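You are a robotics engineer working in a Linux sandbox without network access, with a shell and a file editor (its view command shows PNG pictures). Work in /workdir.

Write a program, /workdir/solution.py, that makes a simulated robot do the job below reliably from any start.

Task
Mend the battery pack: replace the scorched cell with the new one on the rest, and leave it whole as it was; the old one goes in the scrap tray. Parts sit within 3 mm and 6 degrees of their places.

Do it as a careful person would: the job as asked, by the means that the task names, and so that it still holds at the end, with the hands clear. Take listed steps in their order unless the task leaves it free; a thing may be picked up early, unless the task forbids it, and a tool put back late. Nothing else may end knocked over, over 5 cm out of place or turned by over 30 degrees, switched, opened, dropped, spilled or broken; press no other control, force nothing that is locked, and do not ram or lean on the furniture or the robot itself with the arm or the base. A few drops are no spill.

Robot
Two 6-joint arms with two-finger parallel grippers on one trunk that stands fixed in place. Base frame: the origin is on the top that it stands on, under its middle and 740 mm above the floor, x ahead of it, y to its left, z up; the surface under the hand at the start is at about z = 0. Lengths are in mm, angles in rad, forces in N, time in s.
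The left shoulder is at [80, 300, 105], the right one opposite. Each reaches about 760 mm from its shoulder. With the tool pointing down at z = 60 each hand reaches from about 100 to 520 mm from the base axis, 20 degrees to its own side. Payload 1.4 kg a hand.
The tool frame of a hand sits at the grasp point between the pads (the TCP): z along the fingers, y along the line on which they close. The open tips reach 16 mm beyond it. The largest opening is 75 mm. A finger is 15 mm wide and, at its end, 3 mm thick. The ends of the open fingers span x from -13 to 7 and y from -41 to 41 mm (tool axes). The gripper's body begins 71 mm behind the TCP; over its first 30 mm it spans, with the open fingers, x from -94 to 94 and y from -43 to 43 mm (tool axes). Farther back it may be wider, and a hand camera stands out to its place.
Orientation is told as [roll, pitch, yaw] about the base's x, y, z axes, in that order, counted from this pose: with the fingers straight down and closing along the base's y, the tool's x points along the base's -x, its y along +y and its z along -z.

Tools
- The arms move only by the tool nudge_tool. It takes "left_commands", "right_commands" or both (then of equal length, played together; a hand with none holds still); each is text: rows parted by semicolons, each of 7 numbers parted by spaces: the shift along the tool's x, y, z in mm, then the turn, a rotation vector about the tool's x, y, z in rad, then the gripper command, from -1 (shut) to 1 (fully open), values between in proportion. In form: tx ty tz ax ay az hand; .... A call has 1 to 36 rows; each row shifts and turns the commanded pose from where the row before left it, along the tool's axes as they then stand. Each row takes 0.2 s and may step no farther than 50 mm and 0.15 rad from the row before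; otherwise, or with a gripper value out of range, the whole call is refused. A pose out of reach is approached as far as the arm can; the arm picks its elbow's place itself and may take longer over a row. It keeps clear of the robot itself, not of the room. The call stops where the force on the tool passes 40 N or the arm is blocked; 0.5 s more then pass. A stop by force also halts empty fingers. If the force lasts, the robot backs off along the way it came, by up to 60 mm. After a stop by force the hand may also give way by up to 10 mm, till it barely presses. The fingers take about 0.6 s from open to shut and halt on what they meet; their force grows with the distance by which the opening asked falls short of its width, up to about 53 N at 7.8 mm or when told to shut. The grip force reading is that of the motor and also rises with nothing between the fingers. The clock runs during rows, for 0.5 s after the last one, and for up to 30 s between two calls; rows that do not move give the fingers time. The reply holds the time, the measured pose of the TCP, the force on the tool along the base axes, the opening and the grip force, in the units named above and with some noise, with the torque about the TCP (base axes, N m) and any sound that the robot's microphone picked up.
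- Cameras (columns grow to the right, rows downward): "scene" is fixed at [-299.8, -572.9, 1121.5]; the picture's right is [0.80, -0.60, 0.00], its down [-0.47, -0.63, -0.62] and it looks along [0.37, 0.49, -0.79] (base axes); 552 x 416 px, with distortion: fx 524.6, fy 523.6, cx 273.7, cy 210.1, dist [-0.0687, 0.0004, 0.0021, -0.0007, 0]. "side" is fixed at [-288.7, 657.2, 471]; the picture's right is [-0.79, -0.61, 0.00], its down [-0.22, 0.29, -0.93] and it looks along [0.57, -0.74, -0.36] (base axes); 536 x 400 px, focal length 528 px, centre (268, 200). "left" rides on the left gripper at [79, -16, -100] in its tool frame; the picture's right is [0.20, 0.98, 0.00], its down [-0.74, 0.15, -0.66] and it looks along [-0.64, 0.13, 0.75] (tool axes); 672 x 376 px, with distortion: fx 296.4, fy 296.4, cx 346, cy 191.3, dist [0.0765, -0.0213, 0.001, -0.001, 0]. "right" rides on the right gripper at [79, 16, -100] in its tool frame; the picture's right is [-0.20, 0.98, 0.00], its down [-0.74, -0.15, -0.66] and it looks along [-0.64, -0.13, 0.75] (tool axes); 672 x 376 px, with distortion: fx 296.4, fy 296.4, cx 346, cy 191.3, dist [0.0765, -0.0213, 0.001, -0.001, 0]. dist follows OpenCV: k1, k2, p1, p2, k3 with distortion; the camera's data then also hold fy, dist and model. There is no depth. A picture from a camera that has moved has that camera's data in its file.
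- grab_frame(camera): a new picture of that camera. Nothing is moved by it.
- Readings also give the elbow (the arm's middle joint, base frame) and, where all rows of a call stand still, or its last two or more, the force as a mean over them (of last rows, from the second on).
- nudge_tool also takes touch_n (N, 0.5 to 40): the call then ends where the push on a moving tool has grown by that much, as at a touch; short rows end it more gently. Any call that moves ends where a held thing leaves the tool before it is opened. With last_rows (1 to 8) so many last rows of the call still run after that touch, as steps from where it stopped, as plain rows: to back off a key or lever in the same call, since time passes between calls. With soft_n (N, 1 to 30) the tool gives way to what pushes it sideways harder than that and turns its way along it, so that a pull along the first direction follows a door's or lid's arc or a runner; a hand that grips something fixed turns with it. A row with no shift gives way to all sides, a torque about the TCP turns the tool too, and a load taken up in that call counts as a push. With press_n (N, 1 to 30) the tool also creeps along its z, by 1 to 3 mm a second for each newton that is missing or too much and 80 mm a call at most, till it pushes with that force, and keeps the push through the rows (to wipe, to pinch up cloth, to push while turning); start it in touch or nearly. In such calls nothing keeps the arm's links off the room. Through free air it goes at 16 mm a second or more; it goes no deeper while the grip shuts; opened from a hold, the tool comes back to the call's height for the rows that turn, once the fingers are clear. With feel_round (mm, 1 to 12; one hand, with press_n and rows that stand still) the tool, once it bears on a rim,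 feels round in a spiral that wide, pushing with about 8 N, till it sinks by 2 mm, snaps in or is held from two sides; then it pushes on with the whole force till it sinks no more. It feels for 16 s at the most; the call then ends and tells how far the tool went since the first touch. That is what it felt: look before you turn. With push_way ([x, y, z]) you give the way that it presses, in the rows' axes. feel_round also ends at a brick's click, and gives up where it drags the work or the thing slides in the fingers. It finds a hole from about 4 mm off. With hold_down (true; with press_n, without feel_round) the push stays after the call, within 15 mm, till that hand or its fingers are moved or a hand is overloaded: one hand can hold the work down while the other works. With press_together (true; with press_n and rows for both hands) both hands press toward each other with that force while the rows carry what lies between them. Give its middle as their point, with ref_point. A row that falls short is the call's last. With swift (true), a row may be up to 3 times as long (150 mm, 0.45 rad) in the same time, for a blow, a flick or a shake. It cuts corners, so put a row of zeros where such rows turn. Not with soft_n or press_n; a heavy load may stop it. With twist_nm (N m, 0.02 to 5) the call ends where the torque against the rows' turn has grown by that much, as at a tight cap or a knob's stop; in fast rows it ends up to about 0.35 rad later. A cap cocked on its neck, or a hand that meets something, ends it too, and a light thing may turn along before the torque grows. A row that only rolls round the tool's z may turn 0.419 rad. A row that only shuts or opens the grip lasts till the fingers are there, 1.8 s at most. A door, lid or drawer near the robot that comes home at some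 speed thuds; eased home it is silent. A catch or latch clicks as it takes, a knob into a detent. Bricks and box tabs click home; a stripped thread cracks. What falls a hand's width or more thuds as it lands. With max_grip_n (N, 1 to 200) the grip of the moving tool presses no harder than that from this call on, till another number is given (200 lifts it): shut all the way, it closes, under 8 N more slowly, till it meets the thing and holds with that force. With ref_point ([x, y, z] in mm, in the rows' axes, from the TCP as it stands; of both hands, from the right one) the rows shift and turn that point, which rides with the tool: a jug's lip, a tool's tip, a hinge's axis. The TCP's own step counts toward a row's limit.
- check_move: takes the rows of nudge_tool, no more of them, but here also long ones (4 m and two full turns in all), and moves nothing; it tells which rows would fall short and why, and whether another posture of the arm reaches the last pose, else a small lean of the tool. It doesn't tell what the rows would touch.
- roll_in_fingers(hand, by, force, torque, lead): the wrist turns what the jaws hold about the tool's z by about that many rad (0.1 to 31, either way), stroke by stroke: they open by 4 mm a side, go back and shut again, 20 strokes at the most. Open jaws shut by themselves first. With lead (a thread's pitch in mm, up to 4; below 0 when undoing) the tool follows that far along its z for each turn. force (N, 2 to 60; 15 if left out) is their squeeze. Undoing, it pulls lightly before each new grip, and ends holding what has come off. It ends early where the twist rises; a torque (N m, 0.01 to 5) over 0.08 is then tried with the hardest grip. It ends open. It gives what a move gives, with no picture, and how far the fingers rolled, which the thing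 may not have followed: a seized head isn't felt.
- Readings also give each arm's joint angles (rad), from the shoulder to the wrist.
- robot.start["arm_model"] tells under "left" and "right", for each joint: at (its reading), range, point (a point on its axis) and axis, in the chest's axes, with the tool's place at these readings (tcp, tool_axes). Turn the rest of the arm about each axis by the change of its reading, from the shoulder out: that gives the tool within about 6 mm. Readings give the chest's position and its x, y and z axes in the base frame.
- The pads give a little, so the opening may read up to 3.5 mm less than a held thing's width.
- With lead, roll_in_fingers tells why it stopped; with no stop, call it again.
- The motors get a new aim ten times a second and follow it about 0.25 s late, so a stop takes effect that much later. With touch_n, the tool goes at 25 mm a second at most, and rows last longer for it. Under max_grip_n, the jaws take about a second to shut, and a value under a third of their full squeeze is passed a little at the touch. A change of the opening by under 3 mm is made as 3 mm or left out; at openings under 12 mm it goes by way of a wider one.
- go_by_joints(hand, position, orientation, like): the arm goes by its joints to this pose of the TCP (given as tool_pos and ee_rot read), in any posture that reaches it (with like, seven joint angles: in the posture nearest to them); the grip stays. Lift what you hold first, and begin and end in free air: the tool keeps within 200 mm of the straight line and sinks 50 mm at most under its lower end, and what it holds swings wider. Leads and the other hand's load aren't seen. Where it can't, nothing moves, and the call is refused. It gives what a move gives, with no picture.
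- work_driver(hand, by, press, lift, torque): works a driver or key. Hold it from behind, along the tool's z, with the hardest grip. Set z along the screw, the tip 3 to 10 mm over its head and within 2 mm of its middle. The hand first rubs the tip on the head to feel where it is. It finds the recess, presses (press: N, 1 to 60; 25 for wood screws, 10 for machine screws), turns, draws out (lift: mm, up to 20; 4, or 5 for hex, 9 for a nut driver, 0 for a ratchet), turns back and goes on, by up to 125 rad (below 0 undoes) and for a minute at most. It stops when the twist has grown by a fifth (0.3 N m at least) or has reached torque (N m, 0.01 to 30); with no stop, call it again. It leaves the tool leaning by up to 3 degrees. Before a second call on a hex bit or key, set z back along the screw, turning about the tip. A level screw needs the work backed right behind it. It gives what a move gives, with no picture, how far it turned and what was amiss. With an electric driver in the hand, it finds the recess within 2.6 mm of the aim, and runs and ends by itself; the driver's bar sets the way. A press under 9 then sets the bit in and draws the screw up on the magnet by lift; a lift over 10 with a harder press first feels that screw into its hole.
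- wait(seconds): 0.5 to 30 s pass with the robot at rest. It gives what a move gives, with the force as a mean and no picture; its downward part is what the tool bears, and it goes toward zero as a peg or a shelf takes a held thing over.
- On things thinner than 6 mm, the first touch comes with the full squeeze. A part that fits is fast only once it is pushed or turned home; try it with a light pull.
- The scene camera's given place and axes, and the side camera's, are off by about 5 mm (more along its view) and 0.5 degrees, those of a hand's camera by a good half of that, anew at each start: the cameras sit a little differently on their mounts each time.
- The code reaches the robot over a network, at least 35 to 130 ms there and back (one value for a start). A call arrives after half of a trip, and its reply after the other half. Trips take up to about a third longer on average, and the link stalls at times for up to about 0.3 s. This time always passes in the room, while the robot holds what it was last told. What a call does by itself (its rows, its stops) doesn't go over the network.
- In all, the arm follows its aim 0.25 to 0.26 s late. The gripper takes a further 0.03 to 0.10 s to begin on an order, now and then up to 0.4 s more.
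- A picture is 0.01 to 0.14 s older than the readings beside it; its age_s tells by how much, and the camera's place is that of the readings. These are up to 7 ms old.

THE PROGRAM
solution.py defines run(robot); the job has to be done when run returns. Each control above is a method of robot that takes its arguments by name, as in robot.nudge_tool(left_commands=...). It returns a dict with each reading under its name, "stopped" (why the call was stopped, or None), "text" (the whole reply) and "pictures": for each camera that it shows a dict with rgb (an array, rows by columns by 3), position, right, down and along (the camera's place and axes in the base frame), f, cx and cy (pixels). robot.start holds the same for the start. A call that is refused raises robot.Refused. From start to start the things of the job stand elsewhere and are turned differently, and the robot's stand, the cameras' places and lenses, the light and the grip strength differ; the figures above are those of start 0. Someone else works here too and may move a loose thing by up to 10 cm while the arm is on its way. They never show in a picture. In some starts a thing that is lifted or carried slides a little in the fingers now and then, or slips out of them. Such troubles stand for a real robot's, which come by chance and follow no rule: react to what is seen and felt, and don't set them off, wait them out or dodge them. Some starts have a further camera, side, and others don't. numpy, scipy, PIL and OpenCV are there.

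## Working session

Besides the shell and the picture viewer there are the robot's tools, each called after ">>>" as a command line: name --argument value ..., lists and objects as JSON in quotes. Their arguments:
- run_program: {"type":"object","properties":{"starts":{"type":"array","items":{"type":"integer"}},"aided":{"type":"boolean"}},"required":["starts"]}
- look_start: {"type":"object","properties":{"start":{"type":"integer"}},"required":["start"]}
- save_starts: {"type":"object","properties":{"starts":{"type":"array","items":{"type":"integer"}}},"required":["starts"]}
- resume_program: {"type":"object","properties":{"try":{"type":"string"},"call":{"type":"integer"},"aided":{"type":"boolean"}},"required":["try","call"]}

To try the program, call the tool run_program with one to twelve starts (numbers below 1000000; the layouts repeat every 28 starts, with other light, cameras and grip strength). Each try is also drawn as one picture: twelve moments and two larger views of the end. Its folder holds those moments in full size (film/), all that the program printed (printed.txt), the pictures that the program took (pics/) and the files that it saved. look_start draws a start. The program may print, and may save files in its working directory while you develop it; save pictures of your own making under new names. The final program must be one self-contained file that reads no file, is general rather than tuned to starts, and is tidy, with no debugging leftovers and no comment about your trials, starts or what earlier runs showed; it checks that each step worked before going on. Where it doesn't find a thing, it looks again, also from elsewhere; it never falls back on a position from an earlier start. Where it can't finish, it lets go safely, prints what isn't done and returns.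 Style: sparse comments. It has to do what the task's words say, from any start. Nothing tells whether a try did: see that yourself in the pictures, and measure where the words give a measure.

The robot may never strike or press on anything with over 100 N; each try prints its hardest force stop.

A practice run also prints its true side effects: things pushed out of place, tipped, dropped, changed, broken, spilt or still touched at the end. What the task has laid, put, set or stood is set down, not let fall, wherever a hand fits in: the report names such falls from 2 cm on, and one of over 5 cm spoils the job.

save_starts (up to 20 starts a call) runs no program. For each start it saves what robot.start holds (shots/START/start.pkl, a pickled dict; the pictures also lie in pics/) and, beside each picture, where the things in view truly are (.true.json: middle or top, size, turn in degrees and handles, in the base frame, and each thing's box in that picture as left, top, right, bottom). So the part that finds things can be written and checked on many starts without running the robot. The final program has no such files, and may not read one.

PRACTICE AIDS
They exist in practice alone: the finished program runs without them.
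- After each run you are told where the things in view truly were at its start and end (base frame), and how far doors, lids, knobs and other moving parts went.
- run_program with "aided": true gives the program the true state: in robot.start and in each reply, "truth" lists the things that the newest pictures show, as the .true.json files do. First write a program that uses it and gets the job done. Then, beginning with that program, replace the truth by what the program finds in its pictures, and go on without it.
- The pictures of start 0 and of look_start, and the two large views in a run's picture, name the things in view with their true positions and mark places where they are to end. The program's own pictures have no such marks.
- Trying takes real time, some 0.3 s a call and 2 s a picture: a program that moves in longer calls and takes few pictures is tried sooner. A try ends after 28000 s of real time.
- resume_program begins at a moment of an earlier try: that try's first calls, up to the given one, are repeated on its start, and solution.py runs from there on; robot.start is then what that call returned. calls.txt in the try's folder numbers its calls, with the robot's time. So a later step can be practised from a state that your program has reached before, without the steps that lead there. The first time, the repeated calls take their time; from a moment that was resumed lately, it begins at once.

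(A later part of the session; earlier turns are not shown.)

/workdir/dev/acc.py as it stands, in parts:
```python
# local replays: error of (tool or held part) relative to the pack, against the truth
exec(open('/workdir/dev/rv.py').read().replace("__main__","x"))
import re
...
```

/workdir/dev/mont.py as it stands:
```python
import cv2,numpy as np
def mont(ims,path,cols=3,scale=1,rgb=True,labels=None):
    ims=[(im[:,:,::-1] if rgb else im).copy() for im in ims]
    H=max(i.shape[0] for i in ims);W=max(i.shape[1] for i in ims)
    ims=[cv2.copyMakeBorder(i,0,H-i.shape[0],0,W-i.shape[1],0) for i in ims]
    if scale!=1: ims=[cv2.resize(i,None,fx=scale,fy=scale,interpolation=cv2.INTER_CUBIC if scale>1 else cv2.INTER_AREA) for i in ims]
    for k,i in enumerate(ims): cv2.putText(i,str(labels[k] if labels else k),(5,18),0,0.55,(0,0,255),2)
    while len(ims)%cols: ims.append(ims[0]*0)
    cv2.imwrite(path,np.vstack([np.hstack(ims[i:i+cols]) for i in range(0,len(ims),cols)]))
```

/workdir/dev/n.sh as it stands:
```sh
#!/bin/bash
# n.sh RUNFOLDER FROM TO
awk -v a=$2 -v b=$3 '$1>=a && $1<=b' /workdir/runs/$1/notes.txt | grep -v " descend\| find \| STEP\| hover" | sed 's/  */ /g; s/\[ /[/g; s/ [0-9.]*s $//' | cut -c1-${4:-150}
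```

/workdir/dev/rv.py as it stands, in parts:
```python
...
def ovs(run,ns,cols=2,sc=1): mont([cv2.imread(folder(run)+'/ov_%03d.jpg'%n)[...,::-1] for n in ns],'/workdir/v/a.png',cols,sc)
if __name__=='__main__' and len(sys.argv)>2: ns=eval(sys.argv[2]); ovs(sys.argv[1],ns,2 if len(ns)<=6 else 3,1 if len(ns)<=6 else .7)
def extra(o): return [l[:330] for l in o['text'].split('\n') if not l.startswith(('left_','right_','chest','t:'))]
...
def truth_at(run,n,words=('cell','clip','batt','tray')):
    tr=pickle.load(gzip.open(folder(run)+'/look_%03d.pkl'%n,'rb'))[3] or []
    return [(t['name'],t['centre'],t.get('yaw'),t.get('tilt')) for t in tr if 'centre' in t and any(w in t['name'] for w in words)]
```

>>> run_program --starts '[0,3,4,5,6,9]' --aided true

```text
start 0: the program ran to its end; ended at 677 s after 368 calls; force stops 0; side effects: none; picture: runs/032_start0/film.png
truly, at the start (base frame, mm): battery shell middle [135.0, 2.0, 8.0], turned -81.0 degrees; cell middle [338.0, 193.0, 9.0], turned 94.0 degrees; battery lid middle [128.0, 0.0, 15.0], turned -81.0 degrees; lid clip middle [112.0, 103.0, 15.0], turned -81.0 degrees; lid clip middle [145.0, -102.0, 15.0], turned -81.0 degrees; scrap tray top [300.0, -164.0, 4.0], turned -54.0 degrees; rest middle [270.0, 260.0, 7.0], turned -90.0 degrees; scrap tray middle [300.0, -164.0, 14.0], turned -54.0 degrees; switch plate middle [350.0, 580.0, 16.0], turned -90.0 degrees; leaflet middle [517.0, 4.0, 133.0], turned -93.0 degrees; keycap board middle [265.0, 580.0, 7.0], turned -90.0 degrees; red keycap middle [173.0, 522.0, 12.0], turned -90.0 degrees; purple keycap middle [231.0, 580.0, 12.0], turned -90.0 degrees; blue keycap middle [173.0, 580.0, 12.0], turned -90.0 degrees;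 green keycap middle [231.0, 638.0, 12.0], turned -90.0 degrees; yellow keycap middle [173.0, 638.0, 12.0], turned -90.0 degrees
truly, at the end (base frame, mm): battery shell middle [216.0, -13.0, 8.0], turned -112.0 degrees; cell middle [222.0, 21.0, 12.0], turned -112.0 degrees; cell middle [197.0, -43.0, 12.0], turned -112.0 degrees; cell middle [171.0, -107.0, 12.0], turned -112.0 degrees; battery lid middle [209.0, -11.0, 15.0], turned -112.0 degrees; lid clip middle [325.0, -43.0, 9.0], turned 121.0 degrees; lid clip middle [171.0, -107.0, 15.0], turned -112.0 degrees; scorched cell middle [298.0, -165.0, 13.0], turned 156.0 degrees; scrap tray top [300.0, -164.0, 4.0], turned -54.0 degrees; rest middle [270.0, 260.0, 7.0], turned -90.0 degrees
Could not take out the scorched cell this time: the pack is not where it was.
Could not take out the scorched cell this time: the pack is not where it was.
Could not take out the scorched cell this time: the pack is not where it was.
Could not take out the scorched cell this time: the pack is not where it was.
Could not put on the lid this time: the lid did not go on.
Could not put on the lid this time: the lid did not go on.
Could not put on a clip this time: the clip is not where it was.
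Could not put on a clip this time: the clip is out of reach.
Could not put on a clip this time: the clip is out of reach.
Could not put on a clip this time: the clip is out of reach.
Could not put on a clip this time: the clip is out of reach.
Could not put on a clip this time: the clip is out of reach.
Could not put on a clip this time: the clip is out of reach.
Not done: put on a clip, and all that follows.

start 3: the program ran to its end; ended at 525 s after 255 calls; force stops 0; side effects: none; picture: runs/032_start3/film.png
truly, at the start (base frame, mm): battery shell middle [251.0, -122.0, 8.0], turned -3.0 degrees; cell middle [179.0, 66.0, 9.0], turned -69.0 degrees; battery lid middle [250.0, -128.0, 15.0], turned -3.0 degrees; lid clip middle [146.0, -122.0, 15.0], turned -3.0 degrees; lid clip middle [354.0, -134.0, 15.0], turned -3.0 degrees; scrap tray top [494.0, -271.0, 4.0], turned -65.0 degrees; scrap tray middle [494.0, -271.0, 14.0], turned -65.0 degrees; leaflet middle [483.0, 53.0, 133.0], turned -44.0 degrees; rest middle [78.0, 92.0, 7.0], turned -45.0 degrees
truly, at the end (base frame, mm): battery shell middle [295.0, -143.0, 26.0], turned -161.0 degrees; cell middle [389.0, -102.0, 42.0], turned -161.0 degrees; cell middle [324.0, -125.0, 34.0], turned -161.0 degrees; cell middle [260.0, -148.0, 26.0], turned -161.0 degrees; cell middle [195.0, -171.0, 18.0], turned -161.0 degrees; battery lid middle [315.0, -133.0, 9.0], turned 91.0 degrees; lid clip middle [269.0, -403.0, 13.0], turned 68.0 degrees; lid clip middle [158.0, -50.0, 13.0], turned 91.0 degrees; scorched cell middle [493.0, -276.0, 13.0], turned -94.0 degrees; scrap tray top [494.0, -271.0, 4.0], turned -65.0 degrees
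Could not take out the scorched cell this time: the pack is not where it was.
Could not put in the new cell this time: the new cell is not home.
Could not press the new cell home this time: the pack is not where it was.
Could not press the new cell home this time: the pack is not where it was.
Could not press the new cell home this time: the new cell has to be reached another way.
Could not press the new cell home this time: the pack is not where it was.
Could not press the new cell home this time: the new cell is not home.
Could not press the new cell home this time: the pack is not where it was.
Not done: press the new cell home, and all that follows.

start 4: the program ran to its end; ended at 462 s after 250 calls; force stops 0; side effects: none; picture: runs/032_start4/film.png
truly, at the start (base frame, mm): battery shell middle [304.0, -145.0, 8.0], turned -73.0 degrees; cell middle [433.0, 94.0, 9.0], turned 151.0 degrees; battery lid middle [298.0, -147.0, 15.0], turned -73.0 degrees; lid clip middle [267.0, -48.0, 15.0], turned -73.0 degrees; lid clip middle [329.0, -246.0, 15.0], turned -73.0 degrees; scrap tray top [333.0, -389.0, 4.0], turned 152.0 degrees; orange keycap middle [331.0, 322.0, 12.0], turned -90.0 degrees; thumb nut middle [390.0, 380.0, 12.0], turned 0.0 degrees; switch plate middle [450.0, 380.0, 16.0], turned -90.0 degrees; keycap board middle [365.0, 380.0, 7.0], turned -90.0 degrees; purple keycap middle [331.0, 380.0, 12.0], turned -90.0 degrees; scrap tray middle [333.0, -389.0, 14.0], turned 152.0 degrees; red keycap middle [273.0, 322.0, 12.0], turned -90.0 degrees; leaflet middle [586.0, -301.0, 133.0], turned -102.0 degrees; blue keycap middle [273.0, 380.0, 12.0], turned -90.0 degrees; green keycap middle [331.0, 438.0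, 12.0], turned -90.0 degrees
truly, at the end (base frame, mm): battery shell middle [190.0, 27.0, 8.0], turned -90.0 degrees; cell middle [183.0, 130.0, 12.0], turned -90.0 degrees; cell middle [184.0, 61.0, 12.0], turned -90.0 degrees; cell middle [433.0, 94.0, 9.0], turned 151.0 degrees; cell middle [184.0, -77.0, 12.0], turned -90.0 degrees; battery lid middle [282.0, 26.0, 9.0], turned -90.0 degrees; lid clip middle [165.0, 384.0, 13.0], turned -68.0 degrees; lid clip middle [238.0, -212.0, 13.0], turned -90.0 degrees; scorched cell middle [334.0, -389.0, 13.0], turned 121.0 degrees; scrap tray top [333.0, -389.0, 4.0], turned 152.0 degrees; red keycap middle [273.0, 322.0, 12.0], turned -90.0 degrees; orange keycap middle [331.0, 322.0, 12.0], turned -90.0 degrees; blue keycap middle [273.0, 380.0, 12.0], turned -90.0 degrees; purple keycap middle [331.0, 380.0, 12.0], turned -90.0 degrees; yellow keycap middle [273.0, 438.0, 12.0], turned -90.0 degrees; thumb nut middle [390.0, 380.0, 12.0], turned 0.0 degrees
Could not put in the new cell this time: the fingers did not get round the new cell.
Could not put in the new cell this time: the fingers did not get round the new cell.
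Could not put in the new cell this time: the fingers did not get round the new cell.
Could not put in the new cell this time: the fingers did not get round the new cell.
Could not put in the new cell this time: the fingers did not get round the new cell.
Could not put in the new cell this time: the fingers did not get round the new cell.
Could not put in the new cell this time: the fingers did not get round the new cell.
Not done: put in the new cell, and all that follows.

start 5: the program ran to its end; ended at 317 s after 190 calls; force stops 0; side effects: none; picture: runs/032_start5/film.png
truly, at the start (base frame, mm): battery shell middle [377.0, 227.0, 8.0], turned -178.0 degrees; cell middle [561.0, 416.0, 9.0], turned -73.0 degrees; battery lid middle [377.0, 233.0, 15.0], turned -178.0 degrees; lid clip middle [481.0, 236.0, 15.0], turned -178.0 degrees; lid clip middle [273.0, 230.0, 15.0], turned -178.0 degrees; scrap tray top [218.0, 37.0, 4.0], turned -98.0 degrees; rest middle [516.0, 346.0, 7.0], turned -135.0 degrees; leaflet middle [509.0, 11.0, 133.0], turned -133.0 degrees; scrap tray middle [218.0, 37.0, 14.0], turned -98.0 degrees; orange keycap middle [674.0, 559.0, 12.0], turned -135.0 degrees; red keycap middle [633.0, 600.0, 12.0], turned -135.0 degrees
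truly, at the end (base frame, mm): battery shell middle [346.0, 206.0, 8.0], turned 87.0 degrees; cell middle [561.0, 416.0, 9.0], turned -73.0 degrees; battery lid middle [353.0, 206.0, 15.0], turned 87.0 degrees; lid clip middle [348.0, 102.0, 15.0], turned 87.0 degrees; lid clip middle [357.0, 310.0, 15.0], turned 87.0 degrees; scrap tray top [218.0, 37.0, 4.0], turned -98.0 degrees
Could not take off a clip this time: the clip sits too tight.
Could not take off a clip this time: the lid has moved.
Could not take off a clip this time: the clip sits too tight.
Could not take off a clip this time: the lid has moved.
Could not take off a clip this time: the fingers did not get round the lid.
Could not take off a clip this time: the clip sits too tight.
Could not take off a clip this time: the fingers did not get round the lid.
Not done: take off a clip, and all that follows.

start 6: the program ran to its end; ended at 589 s after 304 calls; force stops 0; side effects: none; picture: runs/032_start6/film.png
truly, at the start (base frame, mm): battery shell middle [250.0, -195.0, 8.0], turned -87.0 degrees; cell middle [236.0, 154.0, 9.0], turned -81.0 degrees; battery lid middle [243.0, -195.0, 15.0], turned -87.0 degrees; lid clip middle [237.0, -91.0, 15.0], turned -87.0 degrees; lid clip middle [249.0, -299.0, 15.0], turned -87.0 degrees; scrap tray top [369.0, -66.0, 4.0], turned 4.0 degrees; rest middle [320.0, 210.0, 7.0], turned -90.0 degrees; orange keycap middle [281.0, 472.0, 12.0], turned -90.0 degrees; scrap tray middle [369.0, -66.0, 14.0], turned 4.0 degrees; switch plate middle [400.0, 530.0, 16.0], turned -90.0 degrees; keycap board middle [315.0, 530.0, 7.0], turned -90.0 degrees; leaflet middle [591.0, -34.0, 133.0], turned -89.0 degrees
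truly, at the end (base frame, mm): battery shell middle [246.0, -196.0, 8.0], turned -87.0 degrees; cell middle [242.0, -231.0, 12.0], turned -87.0 degrees; battery lid middle [240.0, -196.0, 15.0], turned -87.0 degrees; lid clip middle [234.0, -93.0, 15.0], turned -87.0 degrees; lid clip middle [246.0, -301.0, 15.0], turned -87.0 degrees; scorched cell middle [370.0, -67.0, 13.0], turned 155.0 degrees; scrap tray top [369.0, -66.0, 4.0], turned 4.0 degrees
Could not put in the new cell this time: the new cell is not home.
The pack is mended.

start 9: the program ran to its end; ended at 305 s after 132 calls; force stops 0; side effects: pack lid is still touched; picture: runs/032_start9/film.png
truly, at the start (base frame, mm): battery shell middle [358.0, -49.0, 8.0], turned -47.0 degrees; cell middle [166.0, -139.0, 9.0], turned -74.0 degrees; battery lid middle [353.0, -54.0, 15.0], turned -47.0 degrees; lid clip middle [283.0, 23.0, 15.0], turned -47.0 degrees; lid clip middle [424.0, -130.0, 15.0], turned -47.0 degrees; scrap tray top [278.0, -229.0, 4.0], turned -83.0 degrees; scrap tray middle [278.0, -229.0, 14.0], turned -83.0 degrees; leaflet middle [499.0, 37.0, 133.0], turned -46.0 degrees; rest middle [78.0, 92.0, 7.0], turned -45.0 degrees; switch plate middle [-92.0, 375.0, 16.0], turned -45.0 degrees
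truly, at the end (base frame, mm): battery shell middle [210.0, 107.0, 8.0], turned -113.0 degrees; cell middle [244.0, 205.0, 12.0], turned -113.0 degrees; cell middle [218.0, 142.0, 12.0], turned -113.0 degrees; cell middle [166.0, -139.0, 9.0], turned -74.0 degrees; cell middle [164.0, 14.0, 12.0], turned -113.0 degrees; battery lid middle [-181.0, 54.0, 282.0], turned 176.0 degrees; lid clip middle [245.0, 342.0, 13.0], turned 89.0 degrees; lid clip middle [245.0, -55.0, 13.0], turned -113.0 degrees; scorched cell middle [191.0, 78.0, 12.0], turned -113.0 degrees; scrap tray top [278.0, -229.0, 4.0], turned -83.0 degrees; red keycap middle [-176.0, 209.0, 12.0], turned -45.0 degrees; orange keycap middle [-135.0, 250.0, 12.0], turned -45.0 degrees; blue keycap middle [-217.0, 250.0, 12.0], turned -45.0 degrees; purple keycap middle [-176.0, 291.0, 12.0], turned -45.0 degrees; yellow keycap middle [-258.0, 291.0, 12.0], turned -45.0 degrees; rest middle [78.0, 92.0, 7.0], turned -45.0 degrees
Could not put the lid aside this time: the left arm has no clear way.
Could not put the lid aside this time: the left arm has no clear way.
Could not put the lid aside this time: the left arm has no clear way.
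Could not put the lid aside this time: the left arm has no clear way.
Could not put the lid aside this time: the left arm came too near the rest of the robot.
Could not put the lid aside this time: the left arm came too near the rest of the robot.
Could not put the lid aside this time: the left arm came too near the rest of the robot.
Could not set the lid down this time: the left arm came too near the rest of the robot.
Could not set the lid down this time: the left arm came too near the rest of the robot.
Could not set the lid down this time: the left arm came too near the rest of the robot.
Not done: put the lid aside, and all that follows.
```

```bash
cd /workdir && grep -n "SETBACK" runs/032_start0/notes.txt | cut -c1-100; grep -h "push" runs/032_start*/notes.txt | grep -B1 -A0 "xxxx"; for s in 0 3 4 5 6 9; do echo start $s; grep "push [lr] [0-9]\|pop\|snap" runs/032_start$s/notes.txt | awk '{ if ($3=="!") printf("<%s> ",$6); else printf("%s ",$5)} END {print ""}'; done; dev/n.sh 032_start0 125 150 150
```

```text
143:135 281.1 SETBACK the pack is not where it was
160:150 314.6 SETBACK the pack is not where it was
180:171 355.4 SETBACK the pack is not where it was
200:190 393.6 SETBACK the pack is not where it was
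290:290 572.0 SETBACK the lid did not go on
303:305 591.0 SETBACK the lid did not go on
358:355 659.2 SETBACK the clip is not where it was
366:357 663.1 SETBACK the clip is out of reach
374:359 666.1 SETBACK the clip is out of reach
382:361 667.9 SETBACK the clip is out of reach
390:363 669.7 SETBACK the clip is out of reach
398:365 671.5 SETBACK the clip is out of reach
406:367 673.4 SETBACK the clip is out of reach
start 0
8 12 16 19 <pop> 23 8 12 <pop> 16 8 12 16 19 23 <snap> 
start 3
8 12 16 <pop> 19 8 12 16 <pop> 19 8 12 16 
start 4
8 12 16 <pop> 19 8 12 16 19 23 <pop> 27 8 12 16 19 23 
start 5
8 12 16 19 23 27 31 35 8 12 16 19 23 27 31 35 8 12 16 19 23 27 31 35 
start 6
8 12 <pop> 16 8 12 16 19 <pop> 23 8 12 16 19 23 <snap> <snap> 
start 9
8 12 16 19 23 27 31 <pop> 35 8 12 16 <pop> 19 
126 267.6 look l pack OK [0.2 -0.3 -0. ] [-0.3 -0.1 0. ] pack+cell+cell+cell+scor 0.76; scra 1.00; lid 0.60; clip 1.00 0.2s cel(2,-0,0|-1)
127 268.9 settle True [-0.3 -0.5 0.2] [0.3 0.4 -0. ]
129 272.4 push l -32 [226.6 45.6 29.6] F [-2. -0. 31.] other z 431.1 [0. 0. 3.]
129 272.4 close_on right scorched cell T(5,-0,12|-0,t16) 30.8
131 276.2 look r pack OK [1.8 -0. 0.4] [0. -0.2 0.1] pack+cell+cell+scor 0.66; scra 0.94 0.2s cel(3,-0,0|-1)
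133 278.7 look r pack MISS [0.1 -0.1 0.1] [-0. -0. 0.] scra 1.00 0.4s cel(3,-0,0|-1)
135 281.1 look r pack MISS [0.7 -0.2 0.5] [-0.1 -0.1 0. ] scra 1.00 0.6s cel(3,-0,0|-1)
135 281.1 SETBACK the pack is not where it was
135 281.1 recover
135 281.1 withdraw
137 285.1 pull_out scorched cell scrap tray .
140 290.8 look r pack OK [-3.3 -1. -0.2] [-0.1 0.5 0.2] pack+cell+scor 0.68; scra 1.00; new 0.95 0.2s cel(3,-1,0|-1)
141 299.7 hold_down left cell T(-7,-4,23|-71,t29) 0
143 303.3 look l pack OK [0.2 -0. -0.4] [0. -0. -0.3] pack+cell+cell+scor 0.76; scra 1.00; new 0.96; lid 0.63 0.2s cel(3,-0,0|-1)
145 306.0 look l pack OK [-0.5 -0.4 0.3] [-0.1 0.1 0. ] pack+cell+cell+scor 0.65; scra 1.00; lid 0.90; clip 1.00 0.2s cel(3,-0,0|-1)
146 307.3 settle True [-0.1 -0.8 0.3] [0.3 0. -0.1]
148 310.8 push l -32 [219.5 37.9 29. ] F [-1. 0. 27.] other z 432.7 [0. 1. 3.]
148 310.8 close_on right scorched cell T(5,-0,12|-0,t16) 30.8
150 314.6 look r pack MISS [1.7 1.2 0.4] [0.2 -0.3 0.1] scra 1.00 0.5s cel(3,-0,0|-1)
150 314.6 SETBACK the pack is not where it was
150 314.6 recover
150 314.6 withdraw
```

```bash
cd /workdir && dev/n.sh 032_start0 345 360 170; python3 dev/rv.py 032_start0 "[131,133,135,150,355,357]"; python3 - <<'E'
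exec(open('/workdir/dev/rv.py').read().replace("__main__","x"))
for n in (290,305,317,322,324,326,355,357):
    try: print(n,truth_at('032_start0',n,('clip','batt')))
    except Exception: pass
E
dev/n.sh 032_start0 275 322 150 | grep -v "push\|grip"
```

```text
345 645.4 ! nudge_tool None snap 
345 645.4 push r -21 [171.6 -111. 22.2] F [1. 0. 19.] other z 442.4 [-0. 0. 0.]
346 646.8 push r -3 [171.8 -110.6 22.9] F [-1. -0. 7.] other z 442.5 [0. 1. 1.]
346 646.8 release right pack T(-104,0,15|0,t0) .
348 649.8 grip r 54 54.0
349 651.7 pick clip pack .
349 651.7 close_on right clip T(-3,0,9|180,t8) 62.9
351 654.7 look r clip OK [0.2 1. 0.3] [0.1 -0. 0.2] lid 1.00; clip 0.93 0.1s cli(5,-3,-0|-0)
353 657.1 look r clip MISS [0.3 0.2 0.3] [0. -0. -0.] lid 1.00 0.4s cli(25,92,4|-8)
355 659.2 look r clip MISS [0.1 0.3 -0. ] [0. 0. -0.] lid 0.73 0.4s cli(25,92,4|-8)
355 659.2 SETBACK the clip is not where it was
355 659.2 recover
355 659.2 withdraw
355 659.2 pick clip pack .
357 663.1 look r clip OK [-81.4 53.7 -4.2] [-9.6 89.6 9.5] lid 0.93; clip 0.82 0.6s cli(6,-5,0|10)
357 663.1 SETBACK the clip is out of reach
357 663.1 recover
357 663.1 withdraw
357 663.1 pick clip pack .
359 666.1 look r clip OK [0. -1.1 -1.1] [0.5 0.1 -0.1] lid 0.94; scra 1.00; scor 0.88; clip 0.71 0.2s cli(6,-5,0|15)
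359 666.1 SETBACK the clip is out of reach
359 666.1 recover
359 666.1 withdraw
359 666.1 pick clip pack .
290 [('battery shell', [216.0, -12.0, 8.0], -112.0, 0), ('battery lid', [210.0, -10.0, 18.0], -112.0, 0), ('lid clip', [345.0, 52.0, 13.0], -67.0, 0), ('lid clip', [208.0, -288.0, 13.0], -112.0, 0)]
305 [('battery shell', [216.0, -12.0, 8.0], -112.0, 0), ('battery lid', [210.0, -10.0, 18.0], -112.0, 1), ('lid clip', [345.0, 52.0, 13.0], -67.0, 0), ('lid clip', [208.0, -288.0, 13.0], -112.0, 0)]
355 [('battery shell', [216.0, -13.0, 8.0], -112.0, 0), ('battery lid', [209.0, -11.0, 15.0], -112.0, 0), ('lid clip', [325.0, -43.0, 9.0], 121.0, 90), ('lid clip', [171.0, -107.0, 15.0], -112.0, 0)]
357 [('battery shell', [216.0, -13.0, 8.0], -112.0, 0), ('battery lid', [209.0, -11.0, 15.0], -112.0, 0), ('lid clip', [325.0, -43.0, 9.0], 121.0, 90), ('lid clip', [171.0, -107.0, 15.0], -112.0, 0)]
276 549.8 settle True [-0.6 -0.3 -0.6] [-0.5 0.1 -0.1]
277 551.6 settle True [0.1 -0.5 -0.7] [-0.1 0. -0.1]
281 560.3 look r pack OK [0.6 -0.4 0.1] [-0.1 -0.1 0.3] lid 0.84; pack+cell+new 0.87; scra 1.00; clip 0.72 0.2s lid(3,-2,0|-1) cel(2,-1,0|-1)
282 562.6 lower right lid T(0,-1,16|0,t0) 8 10
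285 566.1 settle True [-0.3 0. 0.2] [0. 0. 0.1]
286 567.9 press_in right lid T(0,-1,16|0,t0) 8
290 572.0 look r lid OK [0.1 -0. -0.1] [0. -0. 0.1] lid 0.83; scra 1.00 0.2s lid(4,-1,0|-0)
290 572.0 misfit [0.3 -0.6 2.3 0.3 -0. 3.1]
290 572.0 SETBACK the lid did not go on
290 572.0 recover
290 572.0 withdraw
294 577.2 look r pack OK [0.7 -0. -0.1] [-0. 0. 0.1] lid 0.85; pack+cell+new 0.91; scra 1.00 0.2s lid(3,-1,-0|-0) cel(2,-0,0|-1)
295 579.5 lower right lid T(0,-1,16|0,t0) 8 10
300 585.1 settle True [0.2 -0.2 -0.3] [-0.3 0. -0.1]
301 586.9 press_in right lid T(0,-1,16|0,t0) 8
305 591.0 look r lid OK [0. 0. -0.] [0. -0. 0.] lid 0.79; scra 1.00 0.2s lid(3,-1,0|-0)
305 591.0 misfit [-0.5 -0.3 3. -0.5 0.4 1.9]
305 591.0 SETBACK the lid did not go on
305 591.0 recover
305 591.0 withdraw
309 596.3 look r pack OK [0.2 0.1 0.1] [-0. -0.1 0. ] lid 0.85; pack+cell+new 0.88; scra 1.00; clip 0.80 0.3s lid(2,-1,-0|-0) cel(2,-0,0|-1)
310 598.6 lower right lid T(0,0,16|0,t0) 8 10
313 602.3 settle True [0.3 -0.2 0. ] [-0.2 0.1 -0. ]
314 604.1 press_in right lid T(0,0,16|0,t0) 8
318 608.2 look r lid OK [0.1 -0.1 -0.2] [-0.2 -0.2 0.1] lid 0.77; scra 1.00 0.2s lid(3,-1,0|-0)
318 608.2 misfit [0.8 -0.1 -2.1 0.7 0.5 0.7]
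318 608.2 release right pack T(0,0,16|0,t0) .
321 613.5 pick clip pack .
321 613.5 close_on right clip T(-2,0,9|180,t0) 62.9
```

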